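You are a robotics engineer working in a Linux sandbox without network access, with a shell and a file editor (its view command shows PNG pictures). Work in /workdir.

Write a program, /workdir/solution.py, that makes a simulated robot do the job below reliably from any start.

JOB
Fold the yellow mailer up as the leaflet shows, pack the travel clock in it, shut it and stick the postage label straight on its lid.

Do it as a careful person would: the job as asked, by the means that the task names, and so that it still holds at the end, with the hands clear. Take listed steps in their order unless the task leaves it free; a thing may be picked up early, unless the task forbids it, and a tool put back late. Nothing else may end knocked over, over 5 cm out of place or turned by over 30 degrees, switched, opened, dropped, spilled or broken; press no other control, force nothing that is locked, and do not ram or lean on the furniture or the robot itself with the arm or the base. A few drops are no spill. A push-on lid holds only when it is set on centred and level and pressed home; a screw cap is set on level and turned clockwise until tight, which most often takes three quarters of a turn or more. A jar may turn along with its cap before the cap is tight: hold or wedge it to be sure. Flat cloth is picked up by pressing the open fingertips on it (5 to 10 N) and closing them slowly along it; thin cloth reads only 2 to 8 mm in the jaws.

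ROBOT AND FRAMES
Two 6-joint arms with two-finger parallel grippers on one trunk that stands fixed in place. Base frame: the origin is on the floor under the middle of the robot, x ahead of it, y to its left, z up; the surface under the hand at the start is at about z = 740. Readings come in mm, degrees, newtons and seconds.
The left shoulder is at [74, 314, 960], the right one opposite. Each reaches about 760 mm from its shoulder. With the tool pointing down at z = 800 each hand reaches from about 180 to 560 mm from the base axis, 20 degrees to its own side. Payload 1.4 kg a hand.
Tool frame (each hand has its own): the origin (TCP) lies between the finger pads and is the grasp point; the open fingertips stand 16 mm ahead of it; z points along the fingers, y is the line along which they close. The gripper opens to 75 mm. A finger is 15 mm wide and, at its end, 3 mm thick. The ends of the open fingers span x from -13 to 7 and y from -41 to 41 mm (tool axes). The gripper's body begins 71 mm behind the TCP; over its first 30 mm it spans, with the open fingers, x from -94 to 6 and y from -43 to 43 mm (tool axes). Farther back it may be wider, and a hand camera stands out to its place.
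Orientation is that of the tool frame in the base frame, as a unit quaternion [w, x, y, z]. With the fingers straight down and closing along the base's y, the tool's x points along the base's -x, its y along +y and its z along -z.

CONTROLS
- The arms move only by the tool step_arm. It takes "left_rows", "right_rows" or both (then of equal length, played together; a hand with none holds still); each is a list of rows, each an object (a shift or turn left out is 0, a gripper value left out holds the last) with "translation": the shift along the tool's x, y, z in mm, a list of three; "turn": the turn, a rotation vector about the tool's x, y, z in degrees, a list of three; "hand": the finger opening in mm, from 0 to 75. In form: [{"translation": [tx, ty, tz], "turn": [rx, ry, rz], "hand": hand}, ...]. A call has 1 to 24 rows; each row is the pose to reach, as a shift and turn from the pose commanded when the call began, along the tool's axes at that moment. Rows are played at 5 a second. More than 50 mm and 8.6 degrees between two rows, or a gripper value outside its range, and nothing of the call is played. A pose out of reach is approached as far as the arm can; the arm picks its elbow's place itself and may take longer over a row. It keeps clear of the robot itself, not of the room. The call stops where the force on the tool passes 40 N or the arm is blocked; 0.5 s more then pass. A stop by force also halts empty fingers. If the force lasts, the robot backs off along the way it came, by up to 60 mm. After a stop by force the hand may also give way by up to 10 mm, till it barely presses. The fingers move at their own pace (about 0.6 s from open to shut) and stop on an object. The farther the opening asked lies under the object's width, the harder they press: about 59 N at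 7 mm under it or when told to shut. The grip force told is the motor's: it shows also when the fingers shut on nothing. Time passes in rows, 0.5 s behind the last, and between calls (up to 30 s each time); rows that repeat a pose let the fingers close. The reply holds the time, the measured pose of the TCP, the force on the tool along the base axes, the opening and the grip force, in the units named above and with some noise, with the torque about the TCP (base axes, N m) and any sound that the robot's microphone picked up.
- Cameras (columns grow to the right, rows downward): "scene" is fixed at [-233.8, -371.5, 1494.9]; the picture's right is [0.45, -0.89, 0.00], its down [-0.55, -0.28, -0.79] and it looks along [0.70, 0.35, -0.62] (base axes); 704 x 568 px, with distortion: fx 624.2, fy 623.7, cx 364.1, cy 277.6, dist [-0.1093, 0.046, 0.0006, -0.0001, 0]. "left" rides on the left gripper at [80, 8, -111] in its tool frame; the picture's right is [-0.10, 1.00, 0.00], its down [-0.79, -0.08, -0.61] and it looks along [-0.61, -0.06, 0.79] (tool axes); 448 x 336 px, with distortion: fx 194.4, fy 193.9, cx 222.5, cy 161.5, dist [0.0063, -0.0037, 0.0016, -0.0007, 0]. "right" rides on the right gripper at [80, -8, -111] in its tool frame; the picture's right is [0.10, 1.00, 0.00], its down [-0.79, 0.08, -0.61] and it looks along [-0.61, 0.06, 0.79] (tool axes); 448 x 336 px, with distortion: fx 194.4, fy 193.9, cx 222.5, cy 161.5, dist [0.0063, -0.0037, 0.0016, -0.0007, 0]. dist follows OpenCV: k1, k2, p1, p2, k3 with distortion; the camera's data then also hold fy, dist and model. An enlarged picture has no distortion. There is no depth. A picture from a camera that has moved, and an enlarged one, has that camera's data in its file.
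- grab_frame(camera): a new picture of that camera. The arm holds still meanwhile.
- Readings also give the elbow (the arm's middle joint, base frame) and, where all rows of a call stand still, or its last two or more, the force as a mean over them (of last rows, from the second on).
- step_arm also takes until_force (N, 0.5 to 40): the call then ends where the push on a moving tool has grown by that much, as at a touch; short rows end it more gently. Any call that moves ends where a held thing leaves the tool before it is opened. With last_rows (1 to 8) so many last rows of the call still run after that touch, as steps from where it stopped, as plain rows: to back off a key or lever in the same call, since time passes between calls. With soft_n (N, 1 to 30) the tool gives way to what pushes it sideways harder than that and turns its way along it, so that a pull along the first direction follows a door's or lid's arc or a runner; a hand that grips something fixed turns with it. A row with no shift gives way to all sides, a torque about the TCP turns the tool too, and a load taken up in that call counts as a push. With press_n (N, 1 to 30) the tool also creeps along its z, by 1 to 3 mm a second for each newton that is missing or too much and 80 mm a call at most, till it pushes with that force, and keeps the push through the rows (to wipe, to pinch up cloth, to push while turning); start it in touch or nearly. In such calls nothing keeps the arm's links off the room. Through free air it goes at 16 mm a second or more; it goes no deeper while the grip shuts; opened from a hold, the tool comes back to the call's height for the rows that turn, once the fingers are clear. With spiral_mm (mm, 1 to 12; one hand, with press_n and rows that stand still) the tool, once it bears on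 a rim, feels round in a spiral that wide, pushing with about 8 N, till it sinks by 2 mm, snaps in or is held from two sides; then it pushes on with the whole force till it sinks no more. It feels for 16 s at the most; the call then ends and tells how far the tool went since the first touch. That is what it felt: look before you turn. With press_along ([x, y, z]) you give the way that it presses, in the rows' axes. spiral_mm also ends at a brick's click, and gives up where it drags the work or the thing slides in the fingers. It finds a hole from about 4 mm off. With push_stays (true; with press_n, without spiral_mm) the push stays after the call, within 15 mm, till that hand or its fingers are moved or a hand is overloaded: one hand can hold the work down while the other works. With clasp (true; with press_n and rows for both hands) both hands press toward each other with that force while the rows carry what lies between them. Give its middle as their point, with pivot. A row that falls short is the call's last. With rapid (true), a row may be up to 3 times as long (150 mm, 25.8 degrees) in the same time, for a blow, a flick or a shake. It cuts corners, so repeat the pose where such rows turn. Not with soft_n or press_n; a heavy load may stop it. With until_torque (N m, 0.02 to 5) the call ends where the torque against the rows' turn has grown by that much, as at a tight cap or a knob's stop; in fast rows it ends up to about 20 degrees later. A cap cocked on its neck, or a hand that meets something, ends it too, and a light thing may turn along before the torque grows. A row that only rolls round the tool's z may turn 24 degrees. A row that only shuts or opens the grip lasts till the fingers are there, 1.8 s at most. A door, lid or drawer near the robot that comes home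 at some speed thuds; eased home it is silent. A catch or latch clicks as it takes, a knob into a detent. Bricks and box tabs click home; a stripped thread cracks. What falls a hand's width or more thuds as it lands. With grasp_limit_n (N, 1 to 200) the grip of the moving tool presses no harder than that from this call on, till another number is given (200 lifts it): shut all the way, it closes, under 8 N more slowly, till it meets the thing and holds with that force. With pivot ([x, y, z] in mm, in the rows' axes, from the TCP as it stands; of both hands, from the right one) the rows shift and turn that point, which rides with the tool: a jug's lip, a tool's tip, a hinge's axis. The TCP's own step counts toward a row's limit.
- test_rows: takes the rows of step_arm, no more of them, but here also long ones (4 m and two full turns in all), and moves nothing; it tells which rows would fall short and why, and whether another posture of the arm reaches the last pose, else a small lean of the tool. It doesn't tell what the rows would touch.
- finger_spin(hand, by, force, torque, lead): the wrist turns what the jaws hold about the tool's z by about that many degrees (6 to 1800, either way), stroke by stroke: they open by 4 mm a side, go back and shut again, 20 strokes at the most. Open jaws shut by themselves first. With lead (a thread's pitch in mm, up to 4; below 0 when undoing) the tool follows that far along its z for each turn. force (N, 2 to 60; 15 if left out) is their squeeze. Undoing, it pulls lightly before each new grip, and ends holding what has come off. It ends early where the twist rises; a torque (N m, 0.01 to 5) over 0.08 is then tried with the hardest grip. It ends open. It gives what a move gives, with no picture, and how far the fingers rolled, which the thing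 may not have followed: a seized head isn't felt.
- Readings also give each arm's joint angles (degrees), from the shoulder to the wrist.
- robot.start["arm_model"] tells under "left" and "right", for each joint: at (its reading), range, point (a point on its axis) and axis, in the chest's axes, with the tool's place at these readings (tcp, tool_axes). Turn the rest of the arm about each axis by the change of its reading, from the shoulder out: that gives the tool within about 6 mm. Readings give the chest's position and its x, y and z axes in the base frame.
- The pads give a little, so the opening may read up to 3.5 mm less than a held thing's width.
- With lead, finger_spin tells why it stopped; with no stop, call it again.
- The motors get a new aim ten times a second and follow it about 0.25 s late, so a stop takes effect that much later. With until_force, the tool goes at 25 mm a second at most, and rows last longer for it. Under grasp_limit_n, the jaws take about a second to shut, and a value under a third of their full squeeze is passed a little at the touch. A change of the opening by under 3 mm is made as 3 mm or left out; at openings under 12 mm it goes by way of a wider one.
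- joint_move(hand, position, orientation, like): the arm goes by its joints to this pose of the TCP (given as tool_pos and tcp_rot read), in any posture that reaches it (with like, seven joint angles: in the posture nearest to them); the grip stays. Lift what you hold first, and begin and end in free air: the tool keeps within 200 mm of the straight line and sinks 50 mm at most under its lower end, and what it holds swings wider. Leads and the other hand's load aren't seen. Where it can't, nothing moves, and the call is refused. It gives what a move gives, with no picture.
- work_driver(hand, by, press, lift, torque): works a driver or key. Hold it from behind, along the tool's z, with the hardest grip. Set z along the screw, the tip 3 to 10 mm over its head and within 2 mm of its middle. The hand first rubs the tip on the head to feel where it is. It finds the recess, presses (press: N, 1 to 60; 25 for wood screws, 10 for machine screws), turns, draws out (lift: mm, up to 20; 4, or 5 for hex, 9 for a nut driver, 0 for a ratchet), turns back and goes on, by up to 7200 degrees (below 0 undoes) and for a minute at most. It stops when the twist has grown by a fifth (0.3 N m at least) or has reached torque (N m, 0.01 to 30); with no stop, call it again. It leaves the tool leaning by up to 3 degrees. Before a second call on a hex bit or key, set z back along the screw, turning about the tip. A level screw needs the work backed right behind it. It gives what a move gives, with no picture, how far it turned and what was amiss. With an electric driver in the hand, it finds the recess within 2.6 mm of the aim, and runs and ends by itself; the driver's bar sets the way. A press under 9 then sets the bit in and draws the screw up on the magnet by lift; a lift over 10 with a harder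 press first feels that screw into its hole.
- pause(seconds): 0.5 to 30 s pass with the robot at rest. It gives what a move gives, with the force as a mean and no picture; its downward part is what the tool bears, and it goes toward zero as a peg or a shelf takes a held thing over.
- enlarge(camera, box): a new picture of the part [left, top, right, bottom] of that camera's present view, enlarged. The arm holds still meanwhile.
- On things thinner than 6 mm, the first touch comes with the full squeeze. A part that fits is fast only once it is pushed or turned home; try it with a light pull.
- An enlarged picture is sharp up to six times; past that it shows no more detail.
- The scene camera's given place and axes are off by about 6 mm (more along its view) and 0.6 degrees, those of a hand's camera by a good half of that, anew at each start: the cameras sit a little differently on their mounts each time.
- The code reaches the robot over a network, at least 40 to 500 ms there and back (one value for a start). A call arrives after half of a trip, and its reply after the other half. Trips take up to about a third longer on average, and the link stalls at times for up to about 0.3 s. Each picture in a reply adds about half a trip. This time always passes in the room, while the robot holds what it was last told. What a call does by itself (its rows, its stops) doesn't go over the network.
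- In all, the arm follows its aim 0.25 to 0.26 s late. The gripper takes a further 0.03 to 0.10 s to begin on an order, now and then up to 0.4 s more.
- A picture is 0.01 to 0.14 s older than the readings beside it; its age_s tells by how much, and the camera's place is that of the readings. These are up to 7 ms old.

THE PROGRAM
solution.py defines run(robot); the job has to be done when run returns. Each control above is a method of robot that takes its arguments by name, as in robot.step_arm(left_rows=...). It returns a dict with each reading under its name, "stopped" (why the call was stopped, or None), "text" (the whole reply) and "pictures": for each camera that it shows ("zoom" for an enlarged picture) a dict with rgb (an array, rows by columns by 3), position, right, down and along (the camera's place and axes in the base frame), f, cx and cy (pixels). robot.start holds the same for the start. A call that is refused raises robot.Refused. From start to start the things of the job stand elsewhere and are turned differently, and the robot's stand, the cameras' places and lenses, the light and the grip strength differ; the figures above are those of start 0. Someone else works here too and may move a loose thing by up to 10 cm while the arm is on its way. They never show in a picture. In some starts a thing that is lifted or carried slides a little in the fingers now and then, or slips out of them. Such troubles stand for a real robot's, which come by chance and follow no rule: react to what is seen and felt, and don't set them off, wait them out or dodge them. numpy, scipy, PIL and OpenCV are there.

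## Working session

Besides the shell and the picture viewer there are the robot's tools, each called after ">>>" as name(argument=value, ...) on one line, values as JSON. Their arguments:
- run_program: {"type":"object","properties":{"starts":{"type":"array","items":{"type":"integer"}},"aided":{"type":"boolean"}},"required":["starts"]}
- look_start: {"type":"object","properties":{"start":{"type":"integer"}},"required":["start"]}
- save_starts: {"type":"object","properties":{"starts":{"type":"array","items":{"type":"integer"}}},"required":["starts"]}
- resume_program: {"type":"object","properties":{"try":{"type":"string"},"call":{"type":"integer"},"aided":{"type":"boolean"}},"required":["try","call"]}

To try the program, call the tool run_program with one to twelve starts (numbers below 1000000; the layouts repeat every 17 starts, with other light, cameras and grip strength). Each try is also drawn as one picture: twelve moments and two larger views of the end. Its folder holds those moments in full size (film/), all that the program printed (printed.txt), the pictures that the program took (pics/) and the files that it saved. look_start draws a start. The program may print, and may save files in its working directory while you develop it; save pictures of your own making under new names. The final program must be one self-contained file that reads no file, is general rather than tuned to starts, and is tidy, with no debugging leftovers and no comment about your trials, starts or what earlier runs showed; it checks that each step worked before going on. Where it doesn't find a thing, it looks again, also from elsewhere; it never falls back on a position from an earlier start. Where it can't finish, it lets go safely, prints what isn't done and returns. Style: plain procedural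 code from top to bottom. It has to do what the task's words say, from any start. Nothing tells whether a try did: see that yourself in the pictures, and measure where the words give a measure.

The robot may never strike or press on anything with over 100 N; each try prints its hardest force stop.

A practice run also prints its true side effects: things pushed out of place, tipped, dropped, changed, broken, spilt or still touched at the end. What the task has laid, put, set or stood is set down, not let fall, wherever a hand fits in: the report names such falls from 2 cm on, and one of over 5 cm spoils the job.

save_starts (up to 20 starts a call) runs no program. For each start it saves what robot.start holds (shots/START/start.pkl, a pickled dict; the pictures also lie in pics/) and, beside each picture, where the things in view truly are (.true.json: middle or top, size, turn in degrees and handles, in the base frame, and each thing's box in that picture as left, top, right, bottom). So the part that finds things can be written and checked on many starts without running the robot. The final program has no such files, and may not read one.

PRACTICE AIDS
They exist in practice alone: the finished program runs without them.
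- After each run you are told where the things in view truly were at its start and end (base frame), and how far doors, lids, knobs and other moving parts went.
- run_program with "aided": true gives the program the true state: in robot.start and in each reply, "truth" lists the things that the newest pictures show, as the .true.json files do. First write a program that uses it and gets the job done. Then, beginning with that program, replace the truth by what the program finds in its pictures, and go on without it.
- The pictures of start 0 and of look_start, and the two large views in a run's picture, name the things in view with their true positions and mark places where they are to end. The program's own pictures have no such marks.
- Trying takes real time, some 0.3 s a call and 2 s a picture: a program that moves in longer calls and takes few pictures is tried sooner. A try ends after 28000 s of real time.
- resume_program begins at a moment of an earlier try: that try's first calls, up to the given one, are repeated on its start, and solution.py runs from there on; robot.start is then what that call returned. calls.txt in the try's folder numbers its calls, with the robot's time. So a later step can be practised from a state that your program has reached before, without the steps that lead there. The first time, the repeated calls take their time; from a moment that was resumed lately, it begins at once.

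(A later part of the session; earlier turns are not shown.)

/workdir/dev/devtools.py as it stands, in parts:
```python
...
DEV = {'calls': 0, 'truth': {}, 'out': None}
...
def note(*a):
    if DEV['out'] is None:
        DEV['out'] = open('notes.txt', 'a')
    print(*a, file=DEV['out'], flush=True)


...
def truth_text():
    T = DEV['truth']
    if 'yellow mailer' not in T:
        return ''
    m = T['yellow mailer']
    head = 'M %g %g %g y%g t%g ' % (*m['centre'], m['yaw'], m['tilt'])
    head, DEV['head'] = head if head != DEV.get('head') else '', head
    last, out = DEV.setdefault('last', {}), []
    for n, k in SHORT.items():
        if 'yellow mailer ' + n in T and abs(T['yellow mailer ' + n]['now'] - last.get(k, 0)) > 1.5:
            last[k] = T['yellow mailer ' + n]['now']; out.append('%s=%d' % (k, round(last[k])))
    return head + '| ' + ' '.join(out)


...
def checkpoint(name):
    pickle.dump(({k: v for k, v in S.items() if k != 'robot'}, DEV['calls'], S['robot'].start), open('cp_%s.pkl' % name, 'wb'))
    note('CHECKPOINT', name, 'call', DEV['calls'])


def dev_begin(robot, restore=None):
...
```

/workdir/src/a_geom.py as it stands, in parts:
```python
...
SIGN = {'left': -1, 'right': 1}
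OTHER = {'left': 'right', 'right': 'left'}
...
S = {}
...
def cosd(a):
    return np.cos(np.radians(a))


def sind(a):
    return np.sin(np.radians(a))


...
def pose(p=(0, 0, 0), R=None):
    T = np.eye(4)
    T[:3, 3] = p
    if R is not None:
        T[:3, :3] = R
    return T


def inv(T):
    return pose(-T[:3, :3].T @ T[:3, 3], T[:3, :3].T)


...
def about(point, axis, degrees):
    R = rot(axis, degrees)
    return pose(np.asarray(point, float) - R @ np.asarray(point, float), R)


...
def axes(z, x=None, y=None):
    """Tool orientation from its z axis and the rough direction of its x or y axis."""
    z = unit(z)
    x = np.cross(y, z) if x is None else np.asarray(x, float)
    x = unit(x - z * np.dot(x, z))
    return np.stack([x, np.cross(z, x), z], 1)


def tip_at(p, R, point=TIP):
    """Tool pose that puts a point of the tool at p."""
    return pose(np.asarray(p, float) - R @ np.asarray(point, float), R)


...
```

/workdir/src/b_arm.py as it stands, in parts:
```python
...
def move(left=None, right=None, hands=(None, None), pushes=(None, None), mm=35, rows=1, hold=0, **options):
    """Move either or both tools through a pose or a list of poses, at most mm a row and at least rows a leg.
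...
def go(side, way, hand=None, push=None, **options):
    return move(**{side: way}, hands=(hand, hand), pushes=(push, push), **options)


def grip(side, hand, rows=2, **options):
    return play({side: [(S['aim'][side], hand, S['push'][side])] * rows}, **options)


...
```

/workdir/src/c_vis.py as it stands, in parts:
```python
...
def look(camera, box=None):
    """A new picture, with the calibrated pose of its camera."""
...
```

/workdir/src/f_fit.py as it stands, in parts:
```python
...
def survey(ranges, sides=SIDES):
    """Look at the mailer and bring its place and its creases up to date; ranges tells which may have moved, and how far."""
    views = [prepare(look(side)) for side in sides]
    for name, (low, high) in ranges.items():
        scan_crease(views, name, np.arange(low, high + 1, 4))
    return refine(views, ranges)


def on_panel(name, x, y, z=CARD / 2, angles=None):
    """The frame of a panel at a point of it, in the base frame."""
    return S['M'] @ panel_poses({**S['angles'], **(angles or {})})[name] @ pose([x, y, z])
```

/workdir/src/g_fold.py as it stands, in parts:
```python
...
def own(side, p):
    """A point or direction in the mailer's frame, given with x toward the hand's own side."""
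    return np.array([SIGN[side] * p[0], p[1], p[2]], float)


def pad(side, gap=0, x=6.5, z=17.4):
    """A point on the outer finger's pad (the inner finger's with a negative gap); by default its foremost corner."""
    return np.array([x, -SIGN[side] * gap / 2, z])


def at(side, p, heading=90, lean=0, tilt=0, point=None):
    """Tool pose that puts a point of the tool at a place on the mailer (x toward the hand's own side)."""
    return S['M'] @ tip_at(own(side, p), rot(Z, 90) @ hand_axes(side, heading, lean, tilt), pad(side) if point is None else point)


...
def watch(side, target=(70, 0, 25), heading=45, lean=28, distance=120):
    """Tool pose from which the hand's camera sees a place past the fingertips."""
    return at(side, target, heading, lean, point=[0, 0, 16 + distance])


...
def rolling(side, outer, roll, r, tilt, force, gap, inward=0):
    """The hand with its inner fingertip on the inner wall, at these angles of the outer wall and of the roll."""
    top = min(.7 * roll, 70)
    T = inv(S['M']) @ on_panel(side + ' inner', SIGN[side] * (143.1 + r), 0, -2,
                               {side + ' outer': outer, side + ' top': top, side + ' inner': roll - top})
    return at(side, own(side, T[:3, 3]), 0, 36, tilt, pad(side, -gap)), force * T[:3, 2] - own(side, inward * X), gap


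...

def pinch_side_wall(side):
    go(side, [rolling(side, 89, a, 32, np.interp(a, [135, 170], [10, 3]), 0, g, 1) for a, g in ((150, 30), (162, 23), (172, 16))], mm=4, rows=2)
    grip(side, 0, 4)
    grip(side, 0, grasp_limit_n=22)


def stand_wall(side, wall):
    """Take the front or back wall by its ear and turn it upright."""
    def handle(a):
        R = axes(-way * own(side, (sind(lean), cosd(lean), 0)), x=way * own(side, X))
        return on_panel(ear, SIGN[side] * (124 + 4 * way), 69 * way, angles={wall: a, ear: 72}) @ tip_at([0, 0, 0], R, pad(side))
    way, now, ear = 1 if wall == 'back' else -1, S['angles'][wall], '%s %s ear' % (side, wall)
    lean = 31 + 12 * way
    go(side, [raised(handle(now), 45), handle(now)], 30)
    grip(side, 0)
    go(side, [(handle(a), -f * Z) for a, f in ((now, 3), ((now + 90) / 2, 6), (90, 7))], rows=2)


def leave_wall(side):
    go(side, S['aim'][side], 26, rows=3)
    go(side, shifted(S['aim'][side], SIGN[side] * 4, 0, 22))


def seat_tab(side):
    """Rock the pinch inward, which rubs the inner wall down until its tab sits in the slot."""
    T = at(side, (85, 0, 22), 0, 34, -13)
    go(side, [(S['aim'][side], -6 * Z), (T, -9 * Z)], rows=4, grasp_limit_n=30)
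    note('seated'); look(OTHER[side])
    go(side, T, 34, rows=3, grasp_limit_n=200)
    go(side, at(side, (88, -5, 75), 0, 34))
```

```bash
cd /workdir && ./nt; ./show - all 0-300 4 448
```

```text
runs/053_start8
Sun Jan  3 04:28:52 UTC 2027
#160 t280 L(-47 -17 0) e(-2 -5 -3) f(0 0 -19) o29.6 R(180 -5 11) e(0 -2 -1) f(0 0 1) o40.0  M 358 56 741 y-91 t0 | F=74 B=70 lfe=74 lbe=75 rfe=77 rbe=75 
#161 t282 R(173 -6 4) e(-2 -2 1) f(-4 0 -3) o40.3  |  
#162 t284 R(172 -2 11) e(-2 -2 2) f(-6 2 -3) o40.3  | ro=2 
#163 t289 R(119 -3 88) e(57 -3 -8) f(0 -1 2) o40.0  | ro=51 rt=10 ri=9 
#164 t292 R(59 -2 96) e(-3 -2 0) f(-1 0 0) o40.0  | ro=90 ri=7 rfe=89 rbe=89 
#165 t295 R(177 -1 62) e(1 -1 -2) f(1 -1 1) o40.0  | ro=43 rt=1 ri=1 rfe=77 rbe=75 
#166 t296 R(177 1 124) e(1 1 1) f(0 1 -1) o40.0  | L=7 lw=5 
#167 t297 R(151 -54 135) e(0 -1 -1) f(0 0 1) o75.1  |  
  fit 0.95/168 d(-0.0 0.0 0.0) F=75/74 B=73/70 L=3/7 lfe=73/74 lbe=76/75 lw=8/5 ro=43/ rfe=76/77 rbe=78/ rw=2/
#169 t300 R(214 -3 35) e(0 -3 -2) f(0 -1 1) o49.9  |  
#170 t303 R(108 1 86) e(-3 1 2) f(-1 0 0) o49.9  | ro=90 rt=7 ri=6 rfe=90 rbe=90 
#171 t308 R(72 3 32) e(-4 3 4) f(1 0 -2) o40.3  | rt=52 ri=70 rfe=92 rbe=94 
#172 t310 L(-46 -11 58) e(-1 1 3) f(1 1 -2) o29.6  |  
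#173 t312 L(-131 -52 127) e(-1 -1 0) f(0 1 -1) o75.1  |  
  fit 0.94/178 d(0.4 1.4 0.4) F=75/74 B=73/70 L=3/7 lfe=73/74 lbe=76/75 lw=8/5 ro=87/89 rt=60/52 ri=65/70 rfe=90/92 rbe=90/93 rw=2/1
CHECKPOINT roll call 174
#175 t314 L(-96 -24 26) e(-1 0 -2) f(0 -1 2) o30.2 R(72 1 32) e(-4 3 4) f(1 0 -2) o40.3  |  
#176 t316 L(-97 -26 25) e(-2 -2 -2) f(0 -1 2) o2.0  M 358 56 742 y-91 t0 | lfe=72 ro=88 rfe=90 rbe=92 
#177 t317 L(-98 -22 16) e(-2 -4 -3) f(0 0 -5) o2.0  M 357 56 741 y-91 t0 | F=90 !lslab=159
#178 t319 L(-97 -20 15) e(-2 -2 -4) f(0 0 3) o26.1  | F=82 
#179 t319 L(-98 -15 42) e(1 3 1) f(0 0 0) o26.1  |  
#180 t321 L(-98 17 30) e(0 -1 0) f(0 0 0) o29.9  |  
#181 t323 L(-99 16 30) e(0 -1 -1) f(0 0 0) o2.0  M 357 55 742 y-91 t0 | lbe=72 
#182 t324 L(-98 6 17) e(0 -4 -2) f(0 1 -8) o2.0 R(74 1 31) e(-2 3 3) f(1 0 -2) o40.3  M 357 55 741 y-91 t0 | ro=87 rt=54 rfe=89 rbe=89 
#183 t326 R(81 1 25) e(-1 1 5) f(-2 2 -3) o14.2  M 357 57 741 y-91 t0 | ro=90 rt=62 ri=107 
#184 t328 L(-100 7 17) e(-2 -4 -2) f(0 1 -8) o2.0 R(83 1 25) e(1 1 4) f(-3 2 -4) o8.7  M 357 58 742 y-91 t0 | rt=64 ri=116 
#185 t329  M 357 58 741 y-91 t0 |  
#186 t330 L(-103 8 17) e(-5 -3 -2) f(1 1 -2) o26.1 R(80 1 25) e(-2 1 5) f(-2 2 -3) o8.7  M 357 62 744 y-91 t2 | lfe=74 
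#187 t331 L(-101 12 40) e(1 1 -1) f(-1 -3 4) o26.1 R(76 3 26) e(-6 3 5) f(-1 1 -2) o8.7  M 359 67 747 y-91 t3 | lw=2 
#188 t333 L(-97 -23 24) e(-1 -1 -1) f(0 0 0) o29.9  M 358 67 747 y-91 t3 |  
#189 t334 L(-103 -25 22) e(-7 -4 -2) f(1 0 0) o2.3  M 358 64 746 y-90 t3 | lfe=72 
#190 t336 L(-103 -25 14) e(-7 -7 -5) f(1 -1 -4) o2.0 R(78 2 25) e(-4 2 5) f(-2 1 -3) o8.7  M 357 63 744 y-90 t2 | F=90 rt=61 ri=118  the left forearm leant on something, up to 8 N
#191 t338 L(-101 -25 14) e(-5 -7 -5) f(0 0 3) o26.1  M 359 65 746 y-92 t3 |   the left forearm leant on something, up to 8 N
#192 t338 L(-99 -19 42) e(0 -1 1) f(0 1 -1) o26.1 R(76 3 26) e(-7 3 5) f(-1 1 -2) o8.7  M 360 67 748 y-92 t3 |  
#193 t341 L(-163 -28 130) e(0 2 3) f(1 1 -2) o74.8  | B=83 L=4 lw=-6 
CHECKPOINT stood call 193
#194 t344 R(67 4 23) e(-18 4 1) f(2 -1 -8) o11.0  M 364 76 741 y-91 t0 | rt=71 ri=110 
seated
#196 t345 R(78 1 26) e(-7 1 4) f(1 0 -1) o34.2  M 360 58 742 y-92 t0 | F=82 ro=87 rt=54 ri=98 
#197 t346 R(87 -4 73) e(-1 1 -2) f(0 -1 2) o34.2  M 352 44 766 y-91 t9 | ro=81 rt=45 ri=84 
#198 t348 L(-114 -42 128) e(-1 2 1) f(0 0 -1) o74.8 R(115 -42 128) e(1 1 2) f(-1 0 -1) o74.5  M 352 64 741 y-90 t0 | ro=50 rt=38 ri=70 rfe=79 rbe=79 
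  fit 0.74/352 d(-6.4 -6.5 0.7) F=87/ B=84/ L=1/ lfe=73/73 lbe=75/73 lw=8/-6 ro=90/50 rt=85/38 ri=95/70 rfe=90/79 rbe=90/79 rw=1/1
CHECKPOINT right call 200
#201 t350 L(-151 -53 137) e(0 0 1) f(0 1 -1) o74.8 R(121 -37 128) e(2 1 1) f(-1 0 -1) o74.5  |  
#202 t352 R(45 -13 10) e(0 0 -1) f(0 0 1) o20.3  | F=81 B=81 ro=44 rfe=77 rbe=76 
#203 t354 R(48 -16 -1) e(3 -3 -4) f(1 0 -19) o20.3  | ro=41 
#204 t356 L(-180 -2 10) e(1 1 -1) f(0 0 1) o40.0  |  
#205 t358 L(-174 -3 4) e(1 1 1) f(5 0 -3) o40.3  |  
#206 t360 L(-172 0 10) e(2 0 1) f(4 0 0) o40.3  | lo=3 
#207 t365 L(-120 -4 90) e(-57 -4 -6) f(0 -1 3) o40.0  M 352 63 741 y-90 t0 | F=77 B=77 lo=52 lt=10 li=9 lfe=76 
#208 t368 L(-61 0 95) e(2 0 -1) f(1 0 1) o40.0  | F=75 B=75 lo=90 lt=8 li=7 lfe=90 
#209 t370 L(-178 0 62) e(-1 0 -1) f(0 0 0) o40.0  | lo=43 lt=1 li=1 lfe=74 lbe=75 
#210 t371 L(-179 0 123) e(-3 0 0) f(1 2 -2) o40.0  |  
#211 t373 L(-153 -51 138) e(-2 2 2) f(0 1 -1) o74.8  |  
  fit 0.71/157 d(-0.1 0.0 -0.0) F=86/75 B=81/75 L=-1/4 lo=44/ lfe=73/74 lbe=75/75 lw=7/ ro=90/41 rt=85/38 ri=95/70 rfe=90/77 rbe=90/ rw=1/1
#213 t376 L(-214 0 38) e(-1 0 0) f(1 1 -2) o49.9  |  
#214 t379 L(-109 3 85) e(2 3 1) f(0 -1 2) o49.9  | lo=90 lt=7 li=6 lfe=90 lbe=90 
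#215 t383 L(-74 4 29) e(2 4 1) f(-1 -1 1) o40.0  | lo=86 lt=62 li=63 lfe=88 
#216 t386 R(45 -12 57) e(0 1 2) f(0 0 -1) o20.3  | lbe=88 
#217 t387 R(164 -31 126) e(1 0 -1) f(0 0 1) o20.3  |  
#218 t389 L(-71 7 28) e(11 7 7) f(-1 1 -2) o21.8 R(165 -33 125) e(2 -2 -2) f(0 0 1) o20.3  M 353 52 742 y-91 t0 | lo=88 lt=51 li=99  stopped in row 4 (left hand): the held thing left the tool; the com
#219 t390 L(-70 8 27) e(12 8 6) f(0 0 -1) o18.3  M 355 50 741 y-91 t0 | lt=48 li=108 
#220 t392 L(-71 8 27) e(11 8 6) f(0 0 -1) o14.5  M 354 49 746 y-91 t3 | li=116 
#221 t393 L(-71 8 27) e(12 8 6) f(0 0 -1) o15.9  M 354 50 742 y-91 t0 | li=113 
#222 t395 L(-74 5 25) e(11 5 3) f(-1 1 -9) o12.5  | F=77 B=78 lo=91 lt=53 li=123 lfe=90 lbe=90 
seated
#224 t396 L(-81 1 22) e(4 1 0) f(0 0 0) o33.6  M 352 63 742 y-90 t0 | lo=89 lt=47 li=106 
#225 t397 L(-86 -5 74) e(2 0 -1) f(1 0 0) o33.6  M 346 80 766 y-90 t16 | lo=85 lt=43 li=89 lfe=88 lbe=88 
#226 t399 L(-112 -41 129) e(2 2 3) f(1 1 -2) o75.1 R(111 -44 124) e(-2 -1 -3) f(1 -1 2) o75.1  M 346 65 741 y-91 t0 | lo=50 lt=33 li=67 lfe=76 lbe=76 
  fit 0.58/331 d(-2.9 -6.2 -1.1) F=85/ B=81/ L=-1/ lo=90/50 lt=85/33 li=95/67 lfe=90/76 lbe=90/76 lw=7/-6 ro=89/41 rt=85/37 ri=95/70 rfe=90/76 rbe=90/75 rw=1/1
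CHECKPOINT box call 228
```

```bash
cd /workdir && sed -i "s/- last.get(k, 0)) > 1.5/- last.get(k, 0)) > DEV.get('step', 1.5)/" dev/devtools.py && cat > dev/x.py <<'E'
def run(robot):
    dev_begin(robot,('045_start8','roll'))
    DEV['strict']=1; DEV['step']=.7
    DEV['point']={'right':pad('right',0),'left':pad('left',0)}
    side='right'
    go(side, [rolling(side, 89, a, 32, np.interp(a, [135, 170], [10, 0]), 0, g, 1) for a, g in ((150, 30), (162, 23), (172, 16))], mm=4, rows=2)
    T=S['aim'][side]
    go(side,T,0,rows=4)
    for i in range(2):
        grip(side,22,4); grip(side,0,4)
    def rock(a): return S['M']@about([88.2,0,1.5],Y,a)@inv(S['M'])@T
    for i in range(4):
        go(side,(rock(9),2*X),rows=4); go(side,(rock(-1),-2*X),rows=4)
    go(side,T)
    grip(side,14); grip(side,24)
    look(side)
E
./dry | grep 'hands\|slab\|short\|:L\|:T\|w=\|hold_d' ; ./mk
```

```text
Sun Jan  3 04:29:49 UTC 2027
```

>>> resume_program(try="045_start8", call=174, aided=true)

```text
start 8: the program ran to its end; ended at 345 s after 18 calls; force stops 0; side effects: lp mailer is still touched; lp mailer right side is still touched; lp mailer right inner is still touched; picture: runs/054_start8/film.png
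truly, at the start (base frame, mm): yellow mailer middle [394.0, 2.0, 741.0], turned -104.0 degrees; travel clock middle [454.0, 381.0, 752.0], turned -168.0 degrees; yellow mailer inside top [398.0, 1.0, 743.0], turned -104.0 degrees; postage label middle [493.0, -245.0, 815.0], turned -107.0 degrees; yellow mailer right inner wall middle [353.0, -159.0, 741.0], turned to 0.0 degrees (shut 90.0, open 0.0); yellow mailer right wall top middle [360.0, -134.0, 741.0], turned to 0.0 degrees (shut 90.0, open 0.0); yellow mailer right front ear middle [296.0, -84.0, 741.0], turned to -0.0 degrees (shut 90.0, open 0.0); yellow mailer right outer wall middle [367.0, -107.0, 741.0], turned to -0.0 degrees (shut 90.0, open 0.0); yellow mailer right back ear middle [440.0, -120.0, 741.0], turned to 0.0 degrees (shut 90.0, open 0.0); yellow mailer front wall middle [321.0, 20.0, 741.0], turned to 0.0 degrees (shut 90.0, open 0.0); yellow mailer back wall middle [467.0, -17.0, 741.0], turned to -0.0 degrees (shut 90.0, open 0.0); yellow mailer right lid wing middle [517.0, -126.0, 741.0], turned to 0.0 degrees (shut 90.0, open 0.0); label feeder middle [532.0, -257.0, 777.0], turned -107.0 degrees; yellow mailer lid middle [539.0, -35.0, 741.0], turned to -0.0 degrees (shut 90.0, open 0.0); yellow mailer left front ear middle [348.0, 124.0, 741.0], turned to -0.0 degrees (shut 90.0, open 0.0); yellow mailer left outer wall middle [422.0, 111.0, 741.0], turned to -0.0 degrees (shut 90.0, open 0.0)
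truly, at the end (base frame, mm): yellow mailer middle [356.0, 57.0, 741.0], turned -92.0 degrees; travel clock middle [454.0, 381.0, 752.0], turned -168.0 degrees; postage label middle [493.0, -245.0, 815.0], turned -107.0 degrees; yellow mailer right inner wall middle [353.0, -17.0, 774.0], turned to 102.2 degrees (shut 90.0, open 0.0); yellow mailer right wall top middle [353.0, -30.0, 792.0], turned to 50.8 degrees (shut 90.0, open 0.0); yellow mailer right outer wall middle [352.0, -32.0, 766.0], turned to 88.1 degrees (shut 90.0, open 0.0); yellow mailer right back ear middle [386.0, -30.0, 768.0], turned to 89.0 degrees (shut 90.0, open 0.0); yellow mailer right front ear middle [319.0, -27.0, 768.0], turned to 89.0 degrees (shut 90.0, open 0.0); yellow mailer left front ear middle [325.0, 149.0, 767.0], turned to 74.2 degrees (shut 90.0, open 0.0); yellow mailer left back ear middle [394.0, 146.0, 767.0], turned to 75.1 degrees (shut 90.0, open 0.0); yellow mailer front wall middle [301.0, 59.0, 765.0], turned to 80.2 degrees (shut 90.0, open 0.0); yellow mailer left outer wall middle [361.0, 169.0, 742.0], turned to 0.1 degrees (shut 90.0, open 0.0); yellow mailer back wall middle [412.0, 54.0, 765.0], turned to 80.2 degrees (shut 90.0, open 0.0); yellow mailer right lid wing middle [415.0, -40.0, 840.0], turned to 1.4 degrees (shut 90.0, open 0.0); yellow mailer left wall top middle [362.0, 196.0, 742.0], turned to -0.1 degrees (shut 90.0, open 0.0); yellow mailer lid middle [419.0, 54.0, 839.0], turned to 6.2 degrees (shut 90.0, open 0.0)
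truly, parts that move: yellow mailer right inner wall turns from 90 (shut) to 0 (open) degrees: 0 at the start, 0 to 123.2 on the way, 102.2 at the end; yellow mailer right wall top turns from 90 (shut) to 0 (open) degrees: 0 at the start, 0 to 66.9 on the way, 50.8 at the end; yellow mailer right front ear turns from 90 (shut) to 0 (open) degrees: -0 at the start, -0 to 90.3 on the way, 89 at the end; yellow mailer right outer wall turns from 90 (shut) to 0 (open) degrees: -0 at the start, -0 to 90.6 on the way, 88.1 at the end; yellow mailer right back ear turns from 90 (shut) to 0 (open) degrees: 0 at the start, 0 to 90.3 on the way, 89 at the end; yellow mailer front wall turns from 90 (shut) to 0 (open) degrees: 0 at the start, 0 to 80.2 on the way, 80.2 at the end; yellow mailer back wall turns from 90 (shut) to 0 (open) degrees: -0 at the start, -0 to 80.3 on the way, 80.2 at the end; yellow mailer right lid wing turns from 90 (shut) to 0 (open) degrees: 0 at the start, 0 to 1.4 on the way, 1.4 at the end
```

```bash
cd /workdir && ./nt
```

```text
runs/054_start8
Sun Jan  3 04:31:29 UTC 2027
#175 t322 L(-48 -17 0) e(-3 -5 -3) f(0 0 -19) o29.6 R(81 3 28) e(-1 3 7) f(-2 2 -4) o17.1  M 356 57 741 y-92 t0 | F=78 B=77 lfe=74 lbe=75 ro=89 rt=55 ri=106 rfe=90 rbe=90 rw=1 
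#176 t324 R(85 3 28) e(3 3 7) f(-2 2 -4) o8.4  | B=78 ro=91 ri=123 
#177 t326 R(81 4 26) e(-1 4 5) f(-1 0 -2) o20.0  | F=78 ro=90 rt=50 ri=108 
#178 t328 R(85 4 25) e(3 4 4) f(-1 0 -2) o8.4  M 357 57 741 y-92 t0 | B=79 ro=91 rt=55 ri=123 
#179 t330 R(80 4 25) e(-2 4 4) f(-1 0 -2) o22.0  | ro=89 rt=48 ri=109 
#180 t332 R(85 4 24) e(3 4 3) f(-1 0 -2) o8.1  | F=79 B=79 ro=91 rt=56 ri=123 
#181 t333 R(86 5 24) e(1 5 3) f(1 -1 -1) o10.7  M 356 57 741 y-92 t0 | rt=53 ri=122 
#182 t334 R(84 3 24) e(2 3 4) f(-2 0 -1) o8.1  | rt=58 ri=121 
#183 t336 R(86 5 25) e(1 5 3) f(0 -1 -2) o10.7  | rt=54 
#184 t337 R(84 3 24) e(2 3 3) f(-2 0 -1) o8.1  | rt=59 
#185 t338 R(86 5 25) e(1 5 3) f(0 0 -2) o10.4  | rt=54 
#186 t340 R(84 3 24) e(3 3 4) f(-3 0 -2) o8.4  | rt=60 ri=120 
#187 t341 R(86 4 25) e(1 4 3) f(0 0 -2) o10.7  M 356 57 742 y-92 t0 | rt=54 ri=121 
#188 t343 R(84 3 25) e(2 3 4) f(-2 0 -2) o8.1  | F=80 B=80 rt=60 ri=120 
#189 t343 R(85 3 25) e(3 3 4) f(-1 0 -2) o8.1  M 356 57 741 y-92 t0 |  
#190 t344 R(84 4 25) e(2 4 4) f(0 0 -2) o11.9  | rt=54 ri=119 
#191 t345 R(81 5 26) e(-2 5 5) f(0 0 -2) o24.1  | ro=88 rt=51 ri=102 rfe=89 rbe=89 
```

```bash
cd /workdir && python3 - <<'E'
s=open('src/g_fold.py').read()
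s=s[:s.index('def pinch_side_wall')]+'''def pinch_side_wall(side):
    way = [rolling(side, 89, a, 34, np.interp(a, [135, 170], [10, 1]), 0, g, 1) for a, g in ((150, 30), (162, 23))]
    go(side, way + [(at(side, (84, 0, 17), 0, 35, 1), -2 * Z, gap) for gap in (16, 0)], rows=3)
    grip(side, 0, grasp_limit_n=30)


def stand_wall(side, wall):
    """Take the front or back wall by its ear and turn it upright."""
    def handle(a):
        R = axes(-way * own(side, (sind(lean), cosd(lean), 0)), x=way * own(side, X))
        return on_panel(ear, SIGN[side] * (124 + 3 * way), 69 * way, angles={wall: a, ear: 68}) @ tip_at([0, 0, 0], R, pad(side))
    way, now, ear = 1 if wall == 'back' else -1, S['angles'][wall], '%s %s ear' % (side, wall)
    lean = 29 + 14 * way
    go(side, [handle(now) @ pose(-50 * Z), handle(now)], 30)
    grip(side, 0)
    go(side, [(handle(a), -f * Z) for a, f in ((now, 3), ((now + 90) / 2, 8), (91, 10), (90, 1))], rows=2)
    grip(side, 22)
    go(side, handle(90) @ pose(-50 * Z))


def seat_tab(side):
    """Rock the pinch inward, which rubs the inner wall down until its tab sits in the slot."""
    T = at(side, (85, 0, 20), 0, 34, -12)
    go(side, [(S['aim'][side], -6 * Z), (T, own(side, (3, 0, -9)))], rows=4, grasp_limit_n=30)
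    note('seated'); look(OTHER[side])
    go(side, T, 30, rows=3, grasp_limit_n=200)
    look(OTHER[side])
    go(side, at(side, (86, -5, 75), 0, 34), 50)
'''
open('src/g_fold.py','w').write(s)
E
cat > dev/x.py <<'E'
def both(r={}):
    move(watch('left'),watch('right'),hands=(75,75))
    survey(r)
def setside(s,o,t,i): S['angles'].update({s+' outer':o,s+' top':t,s+' inner':i,s+' front ear':90,s+' back ear':90})
def run(robot):
    dev_begin(robot,('053_start8','roll'))
    DEV['strict']=1
    DEV['point']={'right':pad('right',0),'left':pad('left',0)}
    stand_wall('left','front'); stand_wall('left','back')
    S['angles'].update(front=82,back=82,lid=7)
    pinch_side_wall('right'); setside('right',90,70,110)
    stand_wall('left','front'); stand_wall('left','back')
    S['angles'].update(front=88,back=88)
    go('left',watch('left',(110,0,25),60)); grip('left',75)
    survey({'front':(70,92),'back':(70,92)},['left'])
    checkpoint('stood')
    seat_tab('right'); setside('right',90,80,100)
    both()
    checkpoint('right')
E
./dry | grep 'hands\|slab\|short\|:L\|:T\|w=\|hold_d' ; ./mk
```

```text
run:12 stand_wall:252 !l:lfe=-3 !l:lw=-7
run:12 stand_wall:253 grip:198 !l:lw=-6
run:12 stand_wall:254 !l:lw=-1
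run:12 stand_wall:250 !l:lw=-1
run:12 stand_wall:251 grip:198 !l:lbe=1 !l:lw=-1
run:12 stand_wall:252 !l:lbe=-0 !l:lw=-1
run:17 seat_tab:260 !r:ro=-4 !r:rt=-4 !r:ri=-3 !r:rfe=-3 !r:rbe=-2 !r:rw=1 !r:L=1
run:17 seat_tab:262 !r:L=1 !r:rw=1
run:17 seat_tab:264 !r:T=1
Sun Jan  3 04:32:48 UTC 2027
```

```bash
cd /workdir && ls && cat dev/x.py && cat mk dry nt && wc -l src/*.py dev/*.py
```

```text
dev
dry
mk
nt
pics
runs
shots
show
solution.py
src
start0
def both(r={}):
    move(watch('left'),watch('right'),hands=(75,75))
    survey(r)
def setside(s,o,t,i): S['angles'].update({s+' outer':o,s+' top':t,s+' inner':i,s+' front ear':90,s+' back ear':90})
def run(robot):
    dev_begin(robot,('053_start8','roll'))
    DEV['strict']=1
    DEV['point']={'right':pad('right',0),'left':pad('left',0)}
    stand_wall('left','front'); stand_wall('left','back')
    S['angles'].update(front=82,back=82,lid=7)
    pinch_side_wall('right'); setside('right',90,70,110)
    stand_wall('left','front'); stand_wall('left','back')
    S['angles'].update(front=88,back=88)
    go('left',watch('left',(110,0,25),60)); grip('left',75)
    survey({'front':(70,92),'back':(70,92)},['left'])
    checkpoint('stood')
    seat_tab('right'); setside('right',90,80,100)
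    both()
    checkpoint('right')
#!/bin/bash
cd /workdir; cat src/[a-y]_*.py dev/devtools.py dev/${1:-x}.py > solution.py; python3 -c "import solution"; date
#!/usr/bin/env python3
"""./dry [x]: play dev/x.py's motions without a robot and print reach and clearance warnings."""
import sys,os,glob,traceback
os.chdir('/tmp')
for f in sorted(glob.glob('/workdir/src/[a-y]_*.py'))+['/workdir/dev/devtools.py','/workdir/dev/%s.py'%(sys.argv[1:] or ['x'])[0]]: exec(compile(open(f).read(),f,'exec'))
note=print; DRY=1
def play(paths,**o):
    n=max(map(len,paths.values())); DEV['rows']=DEV.get('rows',0)+n+4
    for i in range(n):
        g={s:p[min(i,len(p)-1)] for s,p in paths.items()}
        for s in g:
            command(s,g[s][0],g[s][2])
            if g[s][1] is not None: S['hand'][s]=g[s][1]
        planned(g)
    for s in paths: S['aim'][s],_,S['push'][s]=paths[s][-1]
    w=warnings()
    if w: print(' '.join('%s:%d'%(f.name,f.lineno) for f in traceback.extract_stack() if f.name not in ('play','move','go','<module>')),w)
    return True
felt=lambda s:np.zeros(3)
tool=lambda s:S['aim'][s]
opening=lambda s:S['hand'][s]
for n in ('look','prepare','zoom','shot','checkpoint','wait','learn_lag','scan_crease','survey'): globals()[n]=lambda *a,**k:None
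refine=lambda *a,**k:1
import types
run(types.SimpleNamespace(start={},Refused=ValueError))
print('seconds',DEV.get('rows',0)/5)
#!/bin/bash
cd /workdir; d=$(ls -d runs/* | tail -1); [ -n "$1" ] && d=$(ls -d runs/$(printf %03d $1)_start${2:-*} | head -1); echo $d; date; cat $d/notes.txt | cut -c1-200; tail -5 $d/printed.txt
  105 src/a_geom.py
  247 src/b_arm.py
   57 src/c_vis.py
  134 src/d_blank.py
  107 src/e_cal.py
  172 src/f_fit.py
  264 src/g_fold.py
   98 dev/base.py
  222 dev/devtools.py
   33 dev/e1.py
   22 dev/kin.py
   29 dev/lay.py
   15 dev/m.py
   16 dev/m2.py
   15 dev/m3.py
   18 dev/m4.py
   36 dev/off.py
   19 dev/rect.py
   26 dev/t.py
   15 dev/util.py
   42 dev/vis0.py
   19 dev/x.py
 1711 total
```

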